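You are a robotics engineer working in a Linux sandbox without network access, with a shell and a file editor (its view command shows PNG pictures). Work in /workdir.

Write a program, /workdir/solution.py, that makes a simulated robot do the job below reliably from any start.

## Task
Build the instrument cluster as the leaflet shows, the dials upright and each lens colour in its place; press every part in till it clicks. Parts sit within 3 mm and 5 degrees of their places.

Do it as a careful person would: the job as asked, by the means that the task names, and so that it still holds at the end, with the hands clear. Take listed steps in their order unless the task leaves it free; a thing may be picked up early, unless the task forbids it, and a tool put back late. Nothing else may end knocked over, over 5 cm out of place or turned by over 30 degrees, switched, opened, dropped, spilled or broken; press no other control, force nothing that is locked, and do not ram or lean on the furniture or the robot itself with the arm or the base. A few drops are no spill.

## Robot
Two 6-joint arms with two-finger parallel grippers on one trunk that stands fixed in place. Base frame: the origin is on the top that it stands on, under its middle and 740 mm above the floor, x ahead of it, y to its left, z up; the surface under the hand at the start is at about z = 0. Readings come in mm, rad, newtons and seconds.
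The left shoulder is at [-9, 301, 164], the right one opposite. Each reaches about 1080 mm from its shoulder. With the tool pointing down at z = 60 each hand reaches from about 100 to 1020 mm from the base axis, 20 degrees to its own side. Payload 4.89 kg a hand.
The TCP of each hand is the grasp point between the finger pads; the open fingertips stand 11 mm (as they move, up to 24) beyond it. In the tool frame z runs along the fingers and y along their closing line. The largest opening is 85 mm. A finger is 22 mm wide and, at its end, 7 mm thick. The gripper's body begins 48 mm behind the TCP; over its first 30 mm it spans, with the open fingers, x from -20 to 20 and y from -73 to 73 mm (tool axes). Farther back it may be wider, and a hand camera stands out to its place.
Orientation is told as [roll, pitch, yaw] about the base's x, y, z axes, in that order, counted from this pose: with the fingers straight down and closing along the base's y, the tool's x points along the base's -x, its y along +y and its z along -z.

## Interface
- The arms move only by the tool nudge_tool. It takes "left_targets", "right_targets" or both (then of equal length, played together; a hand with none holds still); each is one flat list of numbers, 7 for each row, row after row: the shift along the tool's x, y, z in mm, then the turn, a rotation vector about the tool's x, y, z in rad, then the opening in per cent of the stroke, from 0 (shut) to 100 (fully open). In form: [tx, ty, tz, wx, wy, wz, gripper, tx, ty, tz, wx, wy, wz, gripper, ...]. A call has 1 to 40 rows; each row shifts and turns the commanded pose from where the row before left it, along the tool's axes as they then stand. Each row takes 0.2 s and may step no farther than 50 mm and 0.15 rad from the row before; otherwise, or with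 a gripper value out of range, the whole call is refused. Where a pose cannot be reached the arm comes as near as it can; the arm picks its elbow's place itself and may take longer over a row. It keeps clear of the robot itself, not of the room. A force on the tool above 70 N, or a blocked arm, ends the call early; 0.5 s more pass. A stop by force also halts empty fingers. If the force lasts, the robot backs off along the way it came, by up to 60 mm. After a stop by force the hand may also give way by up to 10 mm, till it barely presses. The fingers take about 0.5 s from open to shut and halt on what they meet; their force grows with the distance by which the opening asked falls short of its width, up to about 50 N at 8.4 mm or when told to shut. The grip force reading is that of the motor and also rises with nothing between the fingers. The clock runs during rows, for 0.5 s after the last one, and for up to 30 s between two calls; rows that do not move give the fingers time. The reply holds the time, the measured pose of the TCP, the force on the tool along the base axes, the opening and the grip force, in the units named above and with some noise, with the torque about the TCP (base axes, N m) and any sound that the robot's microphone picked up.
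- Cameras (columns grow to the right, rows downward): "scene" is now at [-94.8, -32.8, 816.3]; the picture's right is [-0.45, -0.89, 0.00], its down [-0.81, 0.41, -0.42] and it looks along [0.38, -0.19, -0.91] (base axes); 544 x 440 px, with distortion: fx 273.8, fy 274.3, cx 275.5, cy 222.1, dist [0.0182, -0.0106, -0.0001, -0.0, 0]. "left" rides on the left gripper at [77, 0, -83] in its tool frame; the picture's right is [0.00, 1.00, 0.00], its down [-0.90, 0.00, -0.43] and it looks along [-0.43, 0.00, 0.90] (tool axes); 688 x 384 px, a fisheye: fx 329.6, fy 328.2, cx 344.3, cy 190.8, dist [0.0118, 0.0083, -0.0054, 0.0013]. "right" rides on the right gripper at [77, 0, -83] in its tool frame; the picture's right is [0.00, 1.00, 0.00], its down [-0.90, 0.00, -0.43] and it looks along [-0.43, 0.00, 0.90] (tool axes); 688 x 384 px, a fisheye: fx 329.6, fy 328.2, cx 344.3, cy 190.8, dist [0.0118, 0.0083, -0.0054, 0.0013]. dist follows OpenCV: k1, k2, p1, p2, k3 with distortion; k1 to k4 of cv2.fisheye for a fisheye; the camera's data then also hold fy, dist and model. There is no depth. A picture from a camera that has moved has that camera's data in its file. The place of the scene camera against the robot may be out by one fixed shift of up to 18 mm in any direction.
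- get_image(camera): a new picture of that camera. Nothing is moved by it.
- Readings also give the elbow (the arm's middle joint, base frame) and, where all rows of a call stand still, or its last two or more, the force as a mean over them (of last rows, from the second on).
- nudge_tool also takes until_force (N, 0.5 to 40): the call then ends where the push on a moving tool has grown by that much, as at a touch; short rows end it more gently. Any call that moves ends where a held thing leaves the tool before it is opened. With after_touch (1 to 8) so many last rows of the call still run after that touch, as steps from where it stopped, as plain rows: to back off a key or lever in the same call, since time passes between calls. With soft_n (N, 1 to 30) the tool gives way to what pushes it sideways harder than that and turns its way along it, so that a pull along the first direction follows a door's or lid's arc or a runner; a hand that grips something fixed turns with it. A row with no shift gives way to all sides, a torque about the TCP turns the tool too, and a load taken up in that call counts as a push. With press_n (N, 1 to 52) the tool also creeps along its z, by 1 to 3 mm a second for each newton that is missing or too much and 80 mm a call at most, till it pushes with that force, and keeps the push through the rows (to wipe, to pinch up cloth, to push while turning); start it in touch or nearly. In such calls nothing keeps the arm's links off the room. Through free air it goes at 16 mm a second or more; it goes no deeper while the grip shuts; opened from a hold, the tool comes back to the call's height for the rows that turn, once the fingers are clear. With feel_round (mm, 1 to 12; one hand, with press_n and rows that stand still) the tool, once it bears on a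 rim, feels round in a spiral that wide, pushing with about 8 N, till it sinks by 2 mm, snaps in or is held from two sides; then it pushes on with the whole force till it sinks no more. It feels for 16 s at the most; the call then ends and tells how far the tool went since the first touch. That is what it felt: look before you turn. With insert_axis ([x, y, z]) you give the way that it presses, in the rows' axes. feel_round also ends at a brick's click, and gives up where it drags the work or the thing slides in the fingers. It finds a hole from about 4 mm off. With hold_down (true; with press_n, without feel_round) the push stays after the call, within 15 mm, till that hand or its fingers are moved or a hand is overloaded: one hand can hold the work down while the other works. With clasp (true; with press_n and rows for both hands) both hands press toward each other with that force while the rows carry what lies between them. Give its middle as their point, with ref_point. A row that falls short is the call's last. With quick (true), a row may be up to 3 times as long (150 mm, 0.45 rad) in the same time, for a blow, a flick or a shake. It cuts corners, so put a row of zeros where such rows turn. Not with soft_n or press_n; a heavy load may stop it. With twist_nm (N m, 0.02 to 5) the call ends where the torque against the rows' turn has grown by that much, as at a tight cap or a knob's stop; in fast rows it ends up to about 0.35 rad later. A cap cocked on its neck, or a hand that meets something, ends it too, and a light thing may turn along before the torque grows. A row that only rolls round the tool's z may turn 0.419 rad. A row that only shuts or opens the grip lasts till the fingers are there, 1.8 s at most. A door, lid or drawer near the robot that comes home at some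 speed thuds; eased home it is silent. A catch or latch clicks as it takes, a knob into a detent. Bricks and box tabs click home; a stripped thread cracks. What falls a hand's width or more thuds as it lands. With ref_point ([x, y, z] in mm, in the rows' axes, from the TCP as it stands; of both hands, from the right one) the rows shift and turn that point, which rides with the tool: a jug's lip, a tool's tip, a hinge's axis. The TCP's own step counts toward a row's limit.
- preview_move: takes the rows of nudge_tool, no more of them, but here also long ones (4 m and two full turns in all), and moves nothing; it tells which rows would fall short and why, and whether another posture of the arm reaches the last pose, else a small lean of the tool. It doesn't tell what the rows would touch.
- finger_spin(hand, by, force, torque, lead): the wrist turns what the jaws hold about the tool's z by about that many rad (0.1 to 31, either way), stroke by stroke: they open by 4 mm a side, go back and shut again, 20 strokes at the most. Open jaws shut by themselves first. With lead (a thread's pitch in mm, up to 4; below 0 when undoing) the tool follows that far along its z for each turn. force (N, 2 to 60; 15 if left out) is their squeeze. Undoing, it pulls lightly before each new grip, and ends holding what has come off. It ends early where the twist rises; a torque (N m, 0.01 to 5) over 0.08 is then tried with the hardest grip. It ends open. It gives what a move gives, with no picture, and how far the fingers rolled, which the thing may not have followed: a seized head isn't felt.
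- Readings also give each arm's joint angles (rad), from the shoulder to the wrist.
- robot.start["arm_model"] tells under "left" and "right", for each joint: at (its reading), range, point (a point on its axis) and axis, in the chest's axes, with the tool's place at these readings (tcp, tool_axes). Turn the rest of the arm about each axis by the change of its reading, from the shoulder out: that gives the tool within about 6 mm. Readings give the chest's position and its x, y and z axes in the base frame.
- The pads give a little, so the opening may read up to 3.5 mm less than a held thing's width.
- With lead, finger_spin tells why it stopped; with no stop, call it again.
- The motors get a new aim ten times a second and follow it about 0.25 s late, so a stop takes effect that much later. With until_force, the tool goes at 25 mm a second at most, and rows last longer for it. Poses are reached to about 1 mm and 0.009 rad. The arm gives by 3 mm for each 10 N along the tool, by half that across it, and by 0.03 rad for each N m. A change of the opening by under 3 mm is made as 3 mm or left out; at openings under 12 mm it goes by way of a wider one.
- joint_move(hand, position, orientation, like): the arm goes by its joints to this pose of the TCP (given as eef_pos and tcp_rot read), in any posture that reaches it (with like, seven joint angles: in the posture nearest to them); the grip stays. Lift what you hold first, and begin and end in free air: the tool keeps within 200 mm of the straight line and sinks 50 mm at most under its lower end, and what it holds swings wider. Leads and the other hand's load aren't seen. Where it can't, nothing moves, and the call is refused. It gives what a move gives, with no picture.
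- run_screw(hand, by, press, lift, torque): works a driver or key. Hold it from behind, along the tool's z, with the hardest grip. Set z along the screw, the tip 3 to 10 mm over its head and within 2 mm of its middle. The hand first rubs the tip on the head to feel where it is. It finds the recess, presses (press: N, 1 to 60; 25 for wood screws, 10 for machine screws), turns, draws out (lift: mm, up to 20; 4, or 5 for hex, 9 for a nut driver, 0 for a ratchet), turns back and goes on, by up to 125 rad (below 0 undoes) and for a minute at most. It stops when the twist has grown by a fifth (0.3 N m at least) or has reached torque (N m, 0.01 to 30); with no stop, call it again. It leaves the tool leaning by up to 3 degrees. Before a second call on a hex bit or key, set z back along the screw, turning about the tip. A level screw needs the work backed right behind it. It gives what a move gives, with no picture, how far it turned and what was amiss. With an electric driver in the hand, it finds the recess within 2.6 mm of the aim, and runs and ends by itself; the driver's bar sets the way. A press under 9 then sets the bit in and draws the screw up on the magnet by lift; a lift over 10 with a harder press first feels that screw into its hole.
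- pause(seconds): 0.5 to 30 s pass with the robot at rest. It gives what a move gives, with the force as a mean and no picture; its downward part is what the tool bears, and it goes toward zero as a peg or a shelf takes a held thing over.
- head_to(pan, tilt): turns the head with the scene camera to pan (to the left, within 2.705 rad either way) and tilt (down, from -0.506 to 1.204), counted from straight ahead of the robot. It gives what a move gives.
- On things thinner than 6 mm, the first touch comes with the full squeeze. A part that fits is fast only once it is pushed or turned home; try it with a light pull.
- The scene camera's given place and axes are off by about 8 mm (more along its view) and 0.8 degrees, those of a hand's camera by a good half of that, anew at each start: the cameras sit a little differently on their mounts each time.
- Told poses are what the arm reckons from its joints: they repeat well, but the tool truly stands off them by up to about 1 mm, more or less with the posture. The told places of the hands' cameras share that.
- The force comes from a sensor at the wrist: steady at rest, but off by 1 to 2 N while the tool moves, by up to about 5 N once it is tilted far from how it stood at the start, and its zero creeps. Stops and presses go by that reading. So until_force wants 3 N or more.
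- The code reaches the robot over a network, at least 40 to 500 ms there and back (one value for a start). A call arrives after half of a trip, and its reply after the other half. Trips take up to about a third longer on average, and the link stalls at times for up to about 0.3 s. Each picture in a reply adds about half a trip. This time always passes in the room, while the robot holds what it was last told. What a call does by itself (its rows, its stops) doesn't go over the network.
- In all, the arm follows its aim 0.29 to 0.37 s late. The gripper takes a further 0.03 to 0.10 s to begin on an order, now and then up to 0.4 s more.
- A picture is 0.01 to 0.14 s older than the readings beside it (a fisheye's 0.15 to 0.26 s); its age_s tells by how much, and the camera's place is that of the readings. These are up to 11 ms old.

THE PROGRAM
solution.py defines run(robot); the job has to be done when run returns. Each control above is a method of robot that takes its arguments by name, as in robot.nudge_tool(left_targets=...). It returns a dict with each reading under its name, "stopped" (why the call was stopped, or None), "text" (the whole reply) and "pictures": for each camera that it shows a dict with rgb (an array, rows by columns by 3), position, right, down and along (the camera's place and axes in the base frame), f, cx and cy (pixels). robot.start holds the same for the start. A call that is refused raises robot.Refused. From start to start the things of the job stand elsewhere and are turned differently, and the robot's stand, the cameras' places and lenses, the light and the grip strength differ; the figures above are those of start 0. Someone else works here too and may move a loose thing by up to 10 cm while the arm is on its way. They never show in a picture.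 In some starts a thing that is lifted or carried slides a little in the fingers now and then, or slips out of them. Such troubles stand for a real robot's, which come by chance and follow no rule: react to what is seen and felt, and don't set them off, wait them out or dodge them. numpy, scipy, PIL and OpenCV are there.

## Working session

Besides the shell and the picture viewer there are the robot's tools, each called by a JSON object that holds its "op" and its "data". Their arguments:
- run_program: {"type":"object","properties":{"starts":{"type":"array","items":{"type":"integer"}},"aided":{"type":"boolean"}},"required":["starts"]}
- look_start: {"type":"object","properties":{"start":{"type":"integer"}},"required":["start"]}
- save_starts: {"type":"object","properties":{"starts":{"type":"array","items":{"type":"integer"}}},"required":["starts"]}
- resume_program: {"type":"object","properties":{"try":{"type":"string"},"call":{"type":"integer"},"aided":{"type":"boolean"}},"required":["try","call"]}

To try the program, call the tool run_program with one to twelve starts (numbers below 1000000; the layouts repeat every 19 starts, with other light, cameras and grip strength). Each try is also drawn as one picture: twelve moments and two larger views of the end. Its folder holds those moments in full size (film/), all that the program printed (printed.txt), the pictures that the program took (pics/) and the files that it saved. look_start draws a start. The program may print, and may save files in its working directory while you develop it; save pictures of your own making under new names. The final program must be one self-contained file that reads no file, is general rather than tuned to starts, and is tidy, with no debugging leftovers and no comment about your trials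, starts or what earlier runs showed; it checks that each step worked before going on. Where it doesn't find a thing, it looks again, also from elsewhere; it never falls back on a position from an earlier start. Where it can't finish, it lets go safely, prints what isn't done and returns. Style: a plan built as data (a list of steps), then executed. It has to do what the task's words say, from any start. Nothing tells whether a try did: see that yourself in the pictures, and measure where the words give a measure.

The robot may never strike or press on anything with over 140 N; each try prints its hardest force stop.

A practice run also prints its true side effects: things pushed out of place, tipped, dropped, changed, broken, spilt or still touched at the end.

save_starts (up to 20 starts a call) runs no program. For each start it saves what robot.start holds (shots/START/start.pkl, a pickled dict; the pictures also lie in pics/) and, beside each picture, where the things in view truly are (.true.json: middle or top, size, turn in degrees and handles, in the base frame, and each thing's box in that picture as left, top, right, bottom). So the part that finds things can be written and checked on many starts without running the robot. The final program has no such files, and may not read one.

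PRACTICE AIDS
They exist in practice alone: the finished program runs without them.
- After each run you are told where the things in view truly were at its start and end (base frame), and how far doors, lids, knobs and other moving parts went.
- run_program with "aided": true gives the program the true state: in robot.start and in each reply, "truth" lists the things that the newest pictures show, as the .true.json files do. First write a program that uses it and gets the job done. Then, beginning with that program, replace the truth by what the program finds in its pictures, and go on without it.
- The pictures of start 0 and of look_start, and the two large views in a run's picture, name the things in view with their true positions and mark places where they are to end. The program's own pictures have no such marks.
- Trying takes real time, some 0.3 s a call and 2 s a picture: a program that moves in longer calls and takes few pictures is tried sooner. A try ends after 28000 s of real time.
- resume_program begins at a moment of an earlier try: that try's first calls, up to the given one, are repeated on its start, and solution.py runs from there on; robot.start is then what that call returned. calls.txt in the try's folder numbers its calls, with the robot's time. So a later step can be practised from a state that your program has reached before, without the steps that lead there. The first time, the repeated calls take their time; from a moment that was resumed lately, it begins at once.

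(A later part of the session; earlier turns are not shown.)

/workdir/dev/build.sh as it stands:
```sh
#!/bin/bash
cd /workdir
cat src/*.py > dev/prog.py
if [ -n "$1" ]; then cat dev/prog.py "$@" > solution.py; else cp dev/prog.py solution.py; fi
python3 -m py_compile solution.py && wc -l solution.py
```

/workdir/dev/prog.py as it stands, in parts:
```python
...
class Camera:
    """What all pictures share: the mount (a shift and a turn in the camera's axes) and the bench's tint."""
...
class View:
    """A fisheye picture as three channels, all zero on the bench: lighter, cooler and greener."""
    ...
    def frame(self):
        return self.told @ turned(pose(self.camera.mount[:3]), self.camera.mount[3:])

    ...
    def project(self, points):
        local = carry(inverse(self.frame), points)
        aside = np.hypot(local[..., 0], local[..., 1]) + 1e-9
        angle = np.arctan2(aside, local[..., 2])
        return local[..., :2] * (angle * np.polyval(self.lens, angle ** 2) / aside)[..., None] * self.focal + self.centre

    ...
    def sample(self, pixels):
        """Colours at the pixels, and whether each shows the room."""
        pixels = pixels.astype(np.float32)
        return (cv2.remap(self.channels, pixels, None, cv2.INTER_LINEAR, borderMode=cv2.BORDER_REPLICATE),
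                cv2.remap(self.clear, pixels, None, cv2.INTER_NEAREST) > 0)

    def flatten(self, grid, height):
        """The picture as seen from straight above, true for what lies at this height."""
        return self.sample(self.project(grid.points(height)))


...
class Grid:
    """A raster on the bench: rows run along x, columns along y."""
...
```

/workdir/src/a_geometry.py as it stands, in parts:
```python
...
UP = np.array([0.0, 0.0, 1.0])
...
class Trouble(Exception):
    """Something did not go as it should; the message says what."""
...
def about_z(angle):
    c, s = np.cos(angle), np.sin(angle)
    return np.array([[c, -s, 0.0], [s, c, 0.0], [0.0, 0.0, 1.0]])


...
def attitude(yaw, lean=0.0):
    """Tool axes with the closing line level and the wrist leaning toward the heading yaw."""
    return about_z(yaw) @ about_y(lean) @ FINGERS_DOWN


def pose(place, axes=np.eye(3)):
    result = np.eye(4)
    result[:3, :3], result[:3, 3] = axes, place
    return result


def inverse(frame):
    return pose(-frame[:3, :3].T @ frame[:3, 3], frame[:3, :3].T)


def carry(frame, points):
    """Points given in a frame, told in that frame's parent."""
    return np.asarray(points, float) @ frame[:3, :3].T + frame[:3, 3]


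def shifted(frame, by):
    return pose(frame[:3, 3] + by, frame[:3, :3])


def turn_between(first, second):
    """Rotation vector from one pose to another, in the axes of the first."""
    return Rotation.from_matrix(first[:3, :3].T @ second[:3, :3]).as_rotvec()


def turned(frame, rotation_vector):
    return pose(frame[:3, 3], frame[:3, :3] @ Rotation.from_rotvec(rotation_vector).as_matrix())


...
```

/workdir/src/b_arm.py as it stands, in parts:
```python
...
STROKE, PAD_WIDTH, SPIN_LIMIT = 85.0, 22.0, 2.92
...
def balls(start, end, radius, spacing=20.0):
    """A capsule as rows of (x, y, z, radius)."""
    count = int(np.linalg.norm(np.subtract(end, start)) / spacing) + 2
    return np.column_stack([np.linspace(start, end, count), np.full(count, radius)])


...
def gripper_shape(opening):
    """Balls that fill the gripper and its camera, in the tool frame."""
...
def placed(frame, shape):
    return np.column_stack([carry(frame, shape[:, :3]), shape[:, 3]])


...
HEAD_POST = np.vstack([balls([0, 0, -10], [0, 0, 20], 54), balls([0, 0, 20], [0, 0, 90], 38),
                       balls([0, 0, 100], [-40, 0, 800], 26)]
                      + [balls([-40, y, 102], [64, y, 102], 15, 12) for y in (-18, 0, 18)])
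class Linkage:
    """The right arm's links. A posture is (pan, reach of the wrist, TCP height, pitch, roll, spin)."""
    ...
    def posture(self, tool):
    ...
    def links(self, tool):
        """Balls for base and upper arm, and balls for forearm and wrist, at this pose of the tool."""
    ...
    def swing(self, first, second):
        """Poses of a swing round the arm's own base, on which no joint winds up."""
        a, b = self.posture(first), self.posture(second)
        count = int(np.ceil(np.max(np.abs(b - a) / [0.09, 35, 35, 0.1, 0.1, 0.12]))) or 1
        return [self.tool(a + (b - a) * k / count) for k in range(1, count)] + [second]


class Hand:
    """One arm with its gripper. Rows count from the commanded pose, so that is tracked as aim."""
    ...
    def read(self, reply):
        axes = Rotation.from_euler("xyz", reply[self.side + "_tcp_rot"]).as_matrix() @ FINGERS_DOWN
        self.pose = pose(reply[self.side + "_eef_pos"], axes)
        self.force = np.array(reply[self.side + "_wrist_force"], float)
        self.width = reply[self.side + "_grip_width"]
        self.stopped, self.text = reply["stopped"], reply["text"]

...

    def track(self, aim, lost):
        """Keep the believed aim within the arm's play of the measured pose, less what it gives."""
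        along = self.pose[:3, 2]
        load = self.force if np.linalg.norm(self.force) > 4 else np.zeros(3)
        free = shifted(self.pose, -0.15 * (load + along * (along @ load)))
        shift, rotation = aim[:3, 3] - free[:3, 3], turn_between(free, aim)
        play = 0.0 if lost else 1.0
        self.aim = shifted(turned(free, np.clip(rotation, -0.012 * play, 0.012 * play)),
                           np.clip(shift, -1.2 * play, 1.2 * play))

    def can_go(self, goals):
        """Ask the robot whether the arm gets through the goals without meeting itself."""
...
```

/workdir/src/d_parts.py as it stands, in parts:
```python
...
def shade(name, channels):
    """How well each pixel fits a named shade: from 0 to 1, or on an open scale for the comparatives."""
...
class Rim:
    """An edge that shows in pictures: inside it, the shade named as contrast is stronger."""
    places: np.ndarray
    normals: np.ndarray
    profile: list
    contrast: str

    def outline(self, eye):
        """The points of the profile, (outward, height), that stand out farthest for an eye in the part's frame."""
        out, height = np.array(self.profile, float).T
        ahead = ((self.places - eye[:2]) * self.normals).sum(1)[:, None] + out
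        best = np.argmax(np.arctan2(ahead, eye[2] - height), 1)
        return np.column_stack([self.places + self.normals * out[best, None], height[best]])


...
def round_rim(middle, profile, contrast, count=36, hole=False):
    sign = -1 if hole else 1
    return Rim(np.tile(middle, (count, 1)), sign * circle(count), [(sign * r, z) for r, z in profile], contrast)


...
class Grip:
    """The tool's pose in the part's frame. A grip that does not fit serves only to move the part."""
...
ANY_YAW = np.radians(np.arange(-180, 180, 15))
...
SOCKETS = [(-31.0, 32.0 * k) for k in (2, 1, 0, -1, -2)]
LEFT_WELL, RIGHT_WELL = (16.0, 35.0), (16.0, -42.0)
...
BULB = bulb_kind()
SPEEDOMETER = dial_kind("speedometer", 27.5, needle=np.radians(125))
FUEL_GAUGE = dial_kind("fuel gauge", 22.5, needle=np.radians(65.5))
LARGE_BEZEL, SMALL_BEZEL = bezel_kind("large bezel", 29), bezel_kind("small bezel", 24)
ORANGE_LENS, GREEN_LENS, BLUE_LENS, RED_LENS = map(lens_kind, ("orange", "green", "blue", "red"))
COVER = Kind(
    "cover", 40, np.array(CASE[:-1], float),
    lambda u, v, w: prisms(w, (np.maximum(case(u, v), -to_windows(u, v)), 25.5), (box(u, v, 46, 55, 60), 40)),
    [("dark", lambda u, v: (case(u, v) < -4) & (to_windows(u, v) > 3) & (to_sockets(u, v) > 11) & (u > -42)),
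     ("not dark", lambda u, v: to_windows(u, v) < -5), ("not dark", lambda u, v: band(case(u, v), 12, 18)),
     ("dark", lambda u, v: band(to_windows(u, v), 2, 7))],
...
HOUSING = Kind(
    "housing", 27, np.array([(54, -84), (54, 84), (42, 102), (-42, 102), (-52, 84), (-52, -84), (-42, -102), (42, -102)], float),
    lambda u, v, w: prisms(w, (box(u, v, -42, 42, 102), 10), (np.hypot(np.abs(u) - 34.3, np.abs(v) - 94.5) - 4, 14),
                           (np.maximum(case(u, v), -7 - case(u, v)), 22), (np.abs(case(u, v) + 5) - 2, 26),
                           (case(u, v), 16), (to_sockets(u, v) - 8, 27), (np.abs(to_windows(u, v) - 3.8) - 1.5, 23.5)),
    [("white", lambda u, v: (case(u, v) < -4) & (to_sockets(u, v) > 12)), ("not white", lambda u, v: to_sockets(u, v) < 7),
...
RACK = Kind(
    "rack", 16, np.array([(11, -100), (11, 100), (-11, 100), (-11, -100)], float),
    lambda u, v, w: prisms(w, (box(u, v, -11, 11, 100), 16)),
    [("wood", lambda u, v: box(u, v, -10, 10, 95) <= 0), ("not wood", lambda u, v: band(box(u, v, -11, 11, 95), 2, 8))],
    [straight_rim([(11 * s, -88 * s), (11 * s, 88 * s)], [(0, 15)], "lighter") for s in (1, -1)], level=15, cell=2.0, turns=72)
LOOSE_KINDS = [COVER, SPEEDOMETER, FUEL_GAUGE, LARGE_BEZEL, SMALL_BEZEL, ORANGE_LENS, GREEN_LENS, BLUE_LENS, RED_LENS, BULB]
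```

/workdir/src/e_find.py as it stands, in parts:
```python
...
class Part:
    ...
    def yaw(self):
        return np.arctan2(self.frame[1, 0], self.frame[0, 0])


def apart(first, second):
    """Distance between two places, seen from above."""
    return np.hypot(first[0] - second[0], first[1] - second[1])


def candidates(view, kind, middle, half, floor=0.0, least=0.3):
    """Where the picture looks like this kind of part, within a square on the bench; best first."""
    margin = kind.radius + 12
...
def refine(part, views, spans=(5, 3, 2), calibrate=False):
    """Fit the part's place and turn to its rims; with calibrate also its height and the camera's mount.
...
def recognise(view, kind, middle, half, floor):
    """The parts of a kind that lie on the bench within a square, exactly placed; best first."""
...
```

```bash
cd /workdir; python3 - <<'E'
p='src/d_parts.py'; s=open(p).read()
s=s.replace('''[(0, 15)], "lighter") for s in (1, -1)], level=15, cell=2.0, turns=72)''','''[(0, 15)], "lighter") for s in (1, -1)]
    + [round_rim((0, 0), [(4.8, 15)], "lighter", 16, hole=True)], level=15, cell=2.0, turns=72)''')
open(p,'w').write(s)
p='src/e_find.py'; s=open(p).read()
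s=s.replace('''        return np.arctan2(self.frame[1, 0], self.frame[0, 0])
''','''        return np.arctan2(self.frame[1, 0], self.frame[0, 0])

    def distance(self, points):
        return self.kind.solid(*carry(inverse(self.frame), points).T)

    def overlaps(self, other):
        small, large = sorted((self, other), key=lambda part: part.kind.radius)
        middle = carry(inverse(large.frame), small.place)[:2]
        return cv2.pointPolygonTest(np.float32(large.kind.outline), tuple(middle), True) > -0.4 * small.kind.radius
''')
s+='''def is_gone(view, part):
    """Whether the picture shows bare bench where the part was."""
    u, v = np.mgrid[-1:1:21j, -1:1:21j] * part.kind.radius
    inside = part.kind.patches[0][1](u, v)
    points = np.column_stack([u[inside], v[inside], np.full(inside.sum(), part.kind.level)])
    channels, clear = view.sample(view.project(carry(part.frame, points))[None])
    return clear.mean() > 0.5 and shade("bench", channels[clear]).mean() > 0.85


'''
open(p,'w').write(s)
p='src/b_arm.py'; s=open(p).read()
s=s.replace('''    def track(self, aim, lost):''','''    def settle(self, goal, point):
        """Work off the arm's play until the point, given in the tool frame, stands where the goal puts it."""
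        for _ in range(6):
            turn = turn_between(self.pose, goal)
            miss = carry(goal, point) - carry(self.pose, point)
            if np.hypot(*miss[:2]) < 0.4 and np.linalg.norm(turn) < 0.012:
                return
            self.move(shifted(turned(self.aim, 0.6 * turn), 0.7 * miss), rest=1)

    def track(self, aim, lost):''')
open(p,'w').write(s)
E
cat > src/f_bench.py <<'E'
# ---------------------------------------------------------------------------------------------
# What is on the bench, and how much room it leaves
# ---------------------------------------------------------------------------------------------

MAP = Grid((-120, -860), (780, 300), 5.0)
LEAFLET_SLOPE = 1.6


class Bench:
    """Fixed things (housing, rack, parts put in), loose parts, and the rest as nameless clutter."""

    def __init__(self):
        self.floor, self.fixed, self.loose, self.clutter = 0.0, [], [], None

    def notice(self, views, middle=None, half=230.0):
        """Bring the loose parts up to date round a place, or else under each picture's camera."""
        seen = []
        for view, kind in itertools.product(views, LOOSE_KINDS):
            for part in recognise(view, kind, view.place + [40, 0, 0] if middle is None else middle, half, self.floor):
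                if not any(part.overlaps(thing) for thing in self.fixed):
                    seen.append((part.score - apart(part.place, view.place) / 1500, part))
        old = [(part.score - 0.1, part) for part in self.loose if not any(is_gone(view, part) for view in views)
               and not any(new.kind is part.kind and new.overlaps(part) for _, new in seen)]
        self.loose = []
        for _, part in sorted(seen + old, key=lambda pair: -pair[0] - bool(pair[1].kind.needle)):
            if not any(part.overlaps(other) for other in self.loose):
                self.loose.append(part)
        return [part for _, part in seen if part in self.loose]

    def best(self, kind):
        return max((part for part in self.loose if part.kind is kind and part.score > 0.3),
                   key=lambda part: part.score, default=None)

    def shadow(self, view):
        """Mask of the map's cells that known things hide from a view."""
        mask = np.zeros(MAP.points().shape[:2], np.uint8)
        for part in self.fixed + self.loose:
            points = carry(part.frame, part.kind.shape[:, :3]) - view.place
            points = view.place + points * (self.floor - view.place[2]) / points[:, 2:]
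            cv2.fillConvexPoly(mask, cv2.convexHull(np.int32(MAP.index(points)[:, ::-1])), 1)
        return ndimage.binary_dilation(mask, iterations=2)

    def map_clutter(self, views):
        """Whatever is neither bench nor known is taken for a heap; wide paper at the back for a leaflet."""
        bare = strange = paper = np.zeros(MAP.points().shape[:2], bool)
        for view in views:
            channels, clear = view.flatten(MAP, self.floor)
            unknown = clear & ~self.shadow(view)
            bare = bare | clear & (shade("bench", channels) > 0.5)
            strange, paper = strange | unknown, paper | unknown & (shade("grey", channels) > 0.5)
        strange = ndimage.binary_opening(strange & ~bare, np.ones((2, 2)))
        heights = np.minimum(strange * 10 + 1.6 * ndimage.distance_transform_edt(strange, MAP.cell), 60)
        behind = MAP.points()[..., 0] > self.fixed[0].place[0] + 100
        leaflets = np.maximum.accumulate(ndimage.binary_opening(paper & strange & behind, np.ones((2, 8))), 0)
        heights = np.maximum(heights, LEAFLET_SLOPE * MAP.cell * np.cumsum(leaflets, 0))
        solid = np.minimum(heights, 290)[..., None] > np.arange(0, 400, MAP.cell)
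        self.clutter = ndimage.distance_transform_edt(~solid, MAP.cell) - MAP.cell / 2

    def distance(self, points):
        """How far each point is from the nearest thing, exact up to some 60 mm."""
        cells = (points - [*MAP.low, self.floor]) / MAP.cell
        result = ndimage.map_coordinates(self.clutter, cells.T, order=1, mode="nearest")
        for part in self.fixed + self.loose:
            near = np.linalg.norm(points - part.place, axis=1) < part.kind.radius + 70
            if near.any():
                result[near] = np.minimum(result[near], part.distance(points[near]))
        return result

    def room(self, shape):
        """The least room round a set of balls. Fingertips may come near the bench; large balls keep a margin."""
        radii = shape[:, 3] + 0.6 * np.clip(shape[:, 3] - 5, 0, 12)
        return (np.minimum(self.distance(shape[:, :3]), shape[:, 2] - self.floor + 4.5) - radii).min()


E
cat > src/g_plan.py <<'E'
# ---------------------------------------------------------------------------------------------
# The plan, as the leaflet shows it, and the choice of grips and ways
# ---------------------------------------------------------------------------------------------

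@dataclass(eq=False)
class Step:
    """One part to put in: its place in the housing's frame, the height of its underside, and the push."""
    kind: Kind
    where: str
    place: tuple
    height: float
    push: float
    keyed: bool = False


LENS_ROW = [ORANGE_LENS, GREEN_LENS, BLUE_LENS, RED_LENS, ORANGE_LENS]
PLAN = [
    *(Step(BULB, f"socket {n + 1}", SOCKETS[n], 20.0, 30) for n in (4, 3, 2, 1, 0)),
    Step(SPEEDOMETER, "the left well", LEFT_WELL, 15.5, 48, keyed=True),
    Step(FUEL_GAUGE, "the right well", RIGHT_WELL, 15.5, 48, keyed=True),
    Step(COVER, "the housing", (0, 0), 21.5, 48, keyed=True),
    Step(LARGE_BEZEL, "the left window", LEFT_WELL, 43.5, 45),
    Step(SMALL_BEZEL, "the right window", RIGHT_WELL, 43.5, 45),
    *(Step(kind, f"hole {n + 1}", SOCKETS[n], 42.5, 35) for n, kind in enumerate(LENS_ROW)),
]
NO_LOAD = np.zeros((0, 4))
AMPLE_ROOM = 5.0


@dataclass(eq=False)
class Stance:
    """A pose of the tool with an opening of the fingers, and the room that the fingers have there."""
    tool: np.ndarray
    opening: float
    room: float
    score: float
    grip: Grip = None
    part: Part = None


def look_pose(tool):
    """From where the camera sees a part that is to be taken at this pose."""
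    return shifted(tool, 45 * UP - 25 * tool[:3, 2])


def load_shape(kind, grip):
    return placed(inverse(grip.hold), kind.shape)


class Planner:
    def __init__(self, linkage, bench):
        self.linkage, self.bench = linkage, bench

    def stance(self, part, grip, gapes):
        """Rate a grip on a part, with the best of the openings; None if the arm cannot stand so."""
        tool, shape = part.frame @ grip.hold, gripper_shape(grip.width + gapes[-1])
        own_room = min(self.linkage.room(tool, shape), 30)
        if own_room > 0:
            own_room = min(own_room, self.linkage.room(shifted(tool, 45 * UP), shape))
        if own_room <= 0 or self.bench.room(self.linkage.links(tool)[1]) < 3:
            return None
        room, gape = max((min(self.bench.room(placed(tool, gripper_shape(grip.width + gape))), gape / 2, AMPLE_ROOM), gape)
                         for gape in gapes)
        score = room + own_room / 10 - 3 * abs(grip.lean) - 0.1 * abs(self.linkage.posture(tool)[5])
        return Stance(tool, grip.width + gape, room, score, grip, part)

    def ranked(self, pairs, gapes):
        stances = (self.stance(part, grip, gapes) for part, grip in pairs)
        return sorted((stance for stance in stances if stance and stance.room > -0.5), key=lambda stance: -stance.score)

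    def picks(self, part, fits):
        return self.ranked([(part, grip) for grip in part.kind.grips if grip.fits == fits], (5, 8, 14))

    def seats(self, step, grip):
        """The stances in which a part, held so, is home; best first."""
        frames = [self.bench.fixed[0].frame @ pose([*step.place, step.height], about_z(yaw)) @ step.kind.upright
                  for yaw in ([0.0] if step.keyed else ANY_YAW)]
        return self.ranked([(Part(step.kind, frame), grip) for frame in frames], (4, 7, 11))

    def takes(self, step, part):
        """Stances to take a part in: first those that serve to put it in, unless they are cramped."""
        def serves(stance):
            return any(seat.room > 0.5 and seat.score > 1.5 for seat in self.seats(step, stance.grip))

        direct = self.picks(part, True)
        yield from filter(serves, (stance for stance in direct if stance.room >= 2.4))
        cramped = [stance for stance in direct if stance.room < 2.4]
        for stance in sorted(cramped + self.picks(part, False), key=lambda stance: -stance.score - stance.grip.fits):
            if not stance.grip.fits or serves(stance):
                yield stance

    def rests(self, kind, grip, near):
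        """Stances to lay a held part down in, where it can be taken again with a grip that fits."""
        spots = Grid((140, -600), (460, 100), 20.0).points(self.bench.floor).reshape(-1, 3)
        free = self.bench.distance(spots + 3 * UP) - min(kind.radius, 55)
        reach = np.linalg.norm((spots - self.linkage.shoulder)[:, :2], axis=1)
        cost = 0.15 * np.maximum(340 - reach, 0) + 0.03 * np.linalg.norm(spots - near, axis=1) - np.minimum(free, 45)
        for index in (index for index in np.argsort(cost) if free[index] > 6):
            parts = [Part(kind, pose(spots[index], about_z(yaw)), 1.0) for yaw in ANY_YAW[::2]]
            parts = [part for part in parts if self.bench.distance(carry(part.frame, kind.shape[:, :3])).min() > 6]
            for stance in self.ranked([(part, grip) for part in parts], (4, 7, 11)):
                again = (self.stance(stance.part, other, (14,)) for other in kind.grips if other.fits)
                if stance.room > 3 and any(other and other.room > 4 and other.score + 3 * abs(other.grip.lean) > 7.5 for other in again):
                    yield stance

    def ways(self, start, goal, shape):
        """Ways up, across and down to the goal that keep clear of everything; the lowest first."""
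        def raised(tool, height):
            ends = placed(tool, shape)
            return shifted(tool, max(0.0, self.bench.floor + height - (ends[:, 2] - ends[:, 3]).min()) * UP)

        def stretched(tool):
            return self.linkage.tool(np.maximum(self.linkage.posture(tool), [-np.inf, 300] + [-np.inf] * 4))

        def clear(tool):
            return (self.bench.room(np.vstack([placed(tool, shape), self.linkage.links(tool)[1]])) > 8
                    and self.linkage.room(tool, shape) > 0)

        for roundabout, height in itertools.product((False, True), (40, 60, 80, 120, 180)):
            first, last = raised(start, height), raised(goal, height)
            corners = [first, stretched(first), stretched(last), last] if roundabout else [first, last]
            way = [first] + [tool for ends in zip(corners, corners[1:]) for tool in self.linkage.swing(*ends)]
            if all(map(clear, way)):
                yield [first, *way, last, goal]


E
cat > src/h_work.py <<'E'
# ---------------------------------------------------------------------------------------------
# Doing the work
# ---------------------------------------------------------------------------------------------

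CAMERA_PLACE, CAMERA_AXIS = np.array([77.0, 0.0, -83.0]), np.array([-0.43, 0.0, 0.903])
SURVEY = [(420, -480), (420, -250), (420, -20), (240, 0), (120, -10), (90, -200), (240, -250), (240, -480), (130, -570)]
HOUSING_LOOKS = [(0, 0.1, 230), (0, 0.45, 180), (0.8, 0.6, 210), (1.57, 0, 190), (1.2, 0.3, 200),
                 (0, -0.15, 200), (-0.8, 0.6, 210), (-1.57, 0, 190), (-1.2, 0.3, 200)]
TRIES = 8


def aimed(camera_place, axes):
    return pose(camera_place - axes @ CAMERA_PLACE, axes)


class Assembler:
    def __init__(self, robot):
        self.robot, self.hand, self.linkage = robot, Hand(robot, "right"), Linkage(robot.start)
        self.camera, self.bench = Camera(), Bench()
        self.planner = Planner(self.linkage, self.bench)
        self.kind = self.grip = None

    # Moving and looking

    def shape(self):
        if self.grip:
            return np.vstack([gripper_shape(self.grip.width), load_shape(self.kind, self.grip)])
        return gripper_shape(self.hand.opening)

    def move(self, *goals, **options):
        if not self.hand.move(*goals, **options):
            raise Trouble(self.hand.stopped)

    def go(self, goal, then=()):
        """Move to the goal, if there is a way and the poses after it can be reached too."""
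        for way in itertools.islice(self.planner.ways(self.hand.aim, goal, self.shape()), 3):
            if self.hand.can_go([*way, *then]):
                self.move(*way, rest=1)
                return True
        return False

    def look(self):
        self.move(self.hand.aim)
        tool = self.hand.pose
        shape = np.vstack([*self.linkage.links(tool), HEAD_POST, placed(tool, gripper_shape(round(self.hand.width)))])
        return View(self.robot.get_image(camera="right")["pictures"]["right"], tool, self.camera, shape)

    def survey(self, offset=(0, 0)):
        """Pictures of the whole bench from above."""
        self.move(shifted(self.hand.aim, max(0, 130 - self.hand.aim[2, 3]) * UP), opening=STROKE)
        views = []
        for place in SURVEY:
            way = self.linkage.swing(self.hand.aim, aimed(np.r_[np.add(place, offset), 330], attitude(0, 0.25)))
            if self.hand.can_go(way):
                self.move(*way, rest=1)
                views.append(self.look())
        return views

    def prepare(self):
        """Get the other arm out of the way, find the housing, calibrate the camera on it and map the bench."""
        other = Hand(self.robot, "left")
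        other.move(shifted(other.pose, max(0, 330 - other.pose[2, 3]) * UP), pose([400, 400, 330], attitude(0)))
        views = self.survey()
        housing = self.find(HOUSING, views, np.array([320.0, -280.0]), 200)
        self.bench.fixed = [housing]
        refine(housing, views, (8, 5))
        self.bench.map_clutter(views)
        close = []
        for yaw, lean, distance in HOUSING_LOOKS:
            axes = attitude(yaw, lean)
            if self.go(aimed(housing.place + 15 * UP - distance * axes @ CAMERA_AXIS, axes)):
                close.append(self.look())
        if refine(housing, views + close, (14, 9, 5, 3, 2, 2), calibrate=True) < 0.4:
            raise Trouble("the housing does not look as it should")
        self.bench.floor = housing.place[2]
        self.bench.fixed.append(self.find(RACK, views, housing.place - [110, 0, 0], 80))
        refine(self.bench.fixed[1], views)
        self.bench.notice(views + close)
        self.bench.map_clutter(views + close)

    def find(self, kind, views, middle, half):
        nearest = sorted(views, key=lambda view: apart(view.place, middle))[:4]
        found = [part for view in nearest for part in candidates(view, kind, middle, half, self.bench.floor, 0.2)]
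        if not found:
            raise Trouble(f"the {kind.name} is not to be seen")
        return max(found, key=lambda part: part.score)

    # Taking a part

    def seek(self, kind):
        for offset in ((0, 0), (30, 50), (-20, -40)):
            if self.bench.best(kind):
                break
            self.bench.notice(self.survey(offset))
        if not self.bench.best(kind):
            raise Trouble("it is not to be seen")
        return self.bench.best(kind)

    def approach(self, step):
        """Come over a part and look at it until the grip chosen still suits what the picture shows."""
        part = self.seek(step.kind)
        for _ in range(TRIES):
            self.hand.opening = 70.0
            for stance in itertools.islice(self.planner.takes(step, part), 25):
                if self.go(look_pose(stance.tool), then=[shifted(stance.tool, 40 * UP), stance.tool]):
                    break
            else:
                raise Trouble("the hand cannot get at it")
            seen = [new for new in self.bench.notice([self.look()], part.place, 110) if new.kind is step.kind and new.score > 0.4]
            if not any(new.overlaps(part) for new in seen):
                part.score = 0.0
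                part = min(seen, key=lambda new: apart(new.place, part.place)) if seen else self.seek(step.kind)
                continue
            part = next(new for new in seen if new.overlaps(part))
            now = self.planner.stance(part, stance.grip, (5, 8, 14))
            if now and now.room > min(stance.room - 1, 2) and np.linalg.norm(turn_between(now.tool, stance.tool)) < 0.3:
                return now
        raise Trouble("it is never where it was seen")

    def take(self, step):
        stance = self.approach(step)
        part, grip = stance.part, stance.grip
        self.move(shifted(stance.tool, 45 * UP), opening=stance.opening)
        self.move(shifted(stance.tool, 32 * UP), rest=1)
        self.hand.settle(shifted(stance.tool, 32 * UP), inverse(grip.hold)[:3, 3])
        self.move(shifted(self.hand.aim, (stance.tool[2, 3] - self.hand.pose[2, 3]) * UP), step=5, until_force=7)
        self.move(self.hand.aim, opening=0, rest=1)
        if abs(self.hand.width - grip.width) > 2.5:
            self.move(self.hand.aim, opening=stance.opening, rest=1)
            raise Trouble(f"the fingers did not close on it as they should")
        inside = inverse(self.hand.pose) @ part.frame
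        inside[1, 3] = inverse(grip.hold)[1, 3]
        self.kind, self.grip = part.kind, Grip(inverse(inside), grip.width, grip.lean, grip.fits)
        self.bench.loose.remove(part)

    # Putting it down or in

    def lower(self, stances):
        """Carry the held part over the first of the stances that can be reached, and lower it till it touches."""
        for stance in itertools.islice(stances, 12):
            above = shifted(stance.tool, 13 * UP)
            if self.go(above, then=[stance.tool]):
                self.hand.settle(above, inverse(self.grip.hold)[:3, 3])
                self.hand.move(shifted(self.hand.aim, -15 * UP), step=2.5, until_force=5)
                return stance
        raise Trouble("the hand cannot bring it there")

    def release(self, stance):
        self.move(self.hand.aim, opening=stance.opening, rest=1)
        self.kind = self.grip = None
        self.move(shifted(self.hand.aim, 25 * UP), step=10)

    def lay_down(self):
        stance = self.lower(self.planner.rests(self.kind, self.grip, self.hand.aim[:3, 3]))
        self.release(stance)
        self.bench.loose.append(stance.part)

    def put_in(self, step):
        stance = self.lower(self.planner.seats(step, self.grip))
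        down = self.hand.aim[:3, :3].T @ -UP
        self.hand.move(self.hand.aim, rest=9, press_n=step.push, feel_round=4, insert_axis=[float(x) for x in down])
        if "snap" not in self.hand.text:
            raise Trouble("it did not click")
        self.release(stance)
        self.bench.fixed.append(stance.part)

    def carry_out(self, step):
        for _ in range(TRIES):
            try:
                self.take(step)
                if self.grip.fits:
                    return self.put_in(step)
                self.lay_down()
            except Trouble as trouble:
                print(f"{step.kind.name}: {trouble}")
                if self.grip:
                    self.lay_down()
        raise Trouble("it would not go in")


def run(robot):
    assembler = Assembler(robot)
    assembler.prepare()
    for step in PLAN:
        assembler.carry_out(step)
E
cat > dev/t_prep.py <<'E'


import pickle
def run(robot):
    a=Assembler(robot); out=[]; look0=a.look; gi=robot.get_image
    class R:
        def __getattr__(s,n): return getattr(robot,n)
        def get_image(s,**k):
            r=gi(**k); out.append((a.hand.pose,r['pictures']['right'],r.get('truth'),a.hand.width)); return r
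    a.robot=R()
    try: a.prepare()
    finally: pickle.dump(out,open('prep.pkl','wb'))
    print(len(out),a.bench.fixed[0].place.round(1),a.camera.mount.round(3),len(a.bench.loose))
E
dev/build.sh dev/t_prep.py; cd dev; cat > q8.py <<'E'
from data import *
import time
s=int(sys.argv[1]); V,tr=survey(s); t=time.time()
a=Assembler.__new__(Assembler); a.bench=Bench(); H=a.find(HOUSING,V,np.array([320.,-280]),200); a.bench.fixed=[H]; refine(H,V,(8,5)); print(time.time()-t)
a.bench.map_clutter(V); print(time.time()-t)
P=Planner(LK,a.bench); start=aimed(np.array([130,-570,330.]),attitude(0,0.25))
for yaw,lean,d in HOUSING_LOOKS:
    ax=attitude(yaw,lean); g=aimed(H.place+15*UP-d*ax@CAMERA_AXIS,ax); w=next(P.ways(start,g,gripper_shape(85)),None); print(yaw,lean,w and len(w),round(LK.room(g,gripper_shape(85))))
    if w: start=g
print(time.time()-t)
E
python3 q8.py 20;  python3 q8.py 33
```

```text
1160 solution.py
2.646533966064453
2.9966771602630615
0 0.1 13 66
0 0.45 8 140
0.8 0.6 9 169
1.57 0 17 60
1.2 0.3 11 102
0 -0.15 12 -13
-0.8 0.6 12 142
-1.57 0 12 60
-1.2 0.3 10 63
3.091118812561035
2.6277260780334473
2.9797401428222656
0 0.1 22 129
0 0.45 8 185
0.8 0.6 8 244
1.57 0 13 136
1.2 0.3 10 194
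0 -0.15 13 92
-0.8 0.6 11 131
-1.57 0 16 143
-1.2 0.3 11 95
3.053534507751465
```

```bash
cd /workdir; python3 - <<'E'
p='src/h_work.py'; s=open(p).read()
s=s.replace('''reached too."""
''','''reached too."""
        if not self.grip and self.bench.room(placed(goal, self.shape())) < 3:
            return False
''')
open(p,'w').write(s)
E
dev/build.sh dev/t_prep.py
```

```text
1162 solution.py
```

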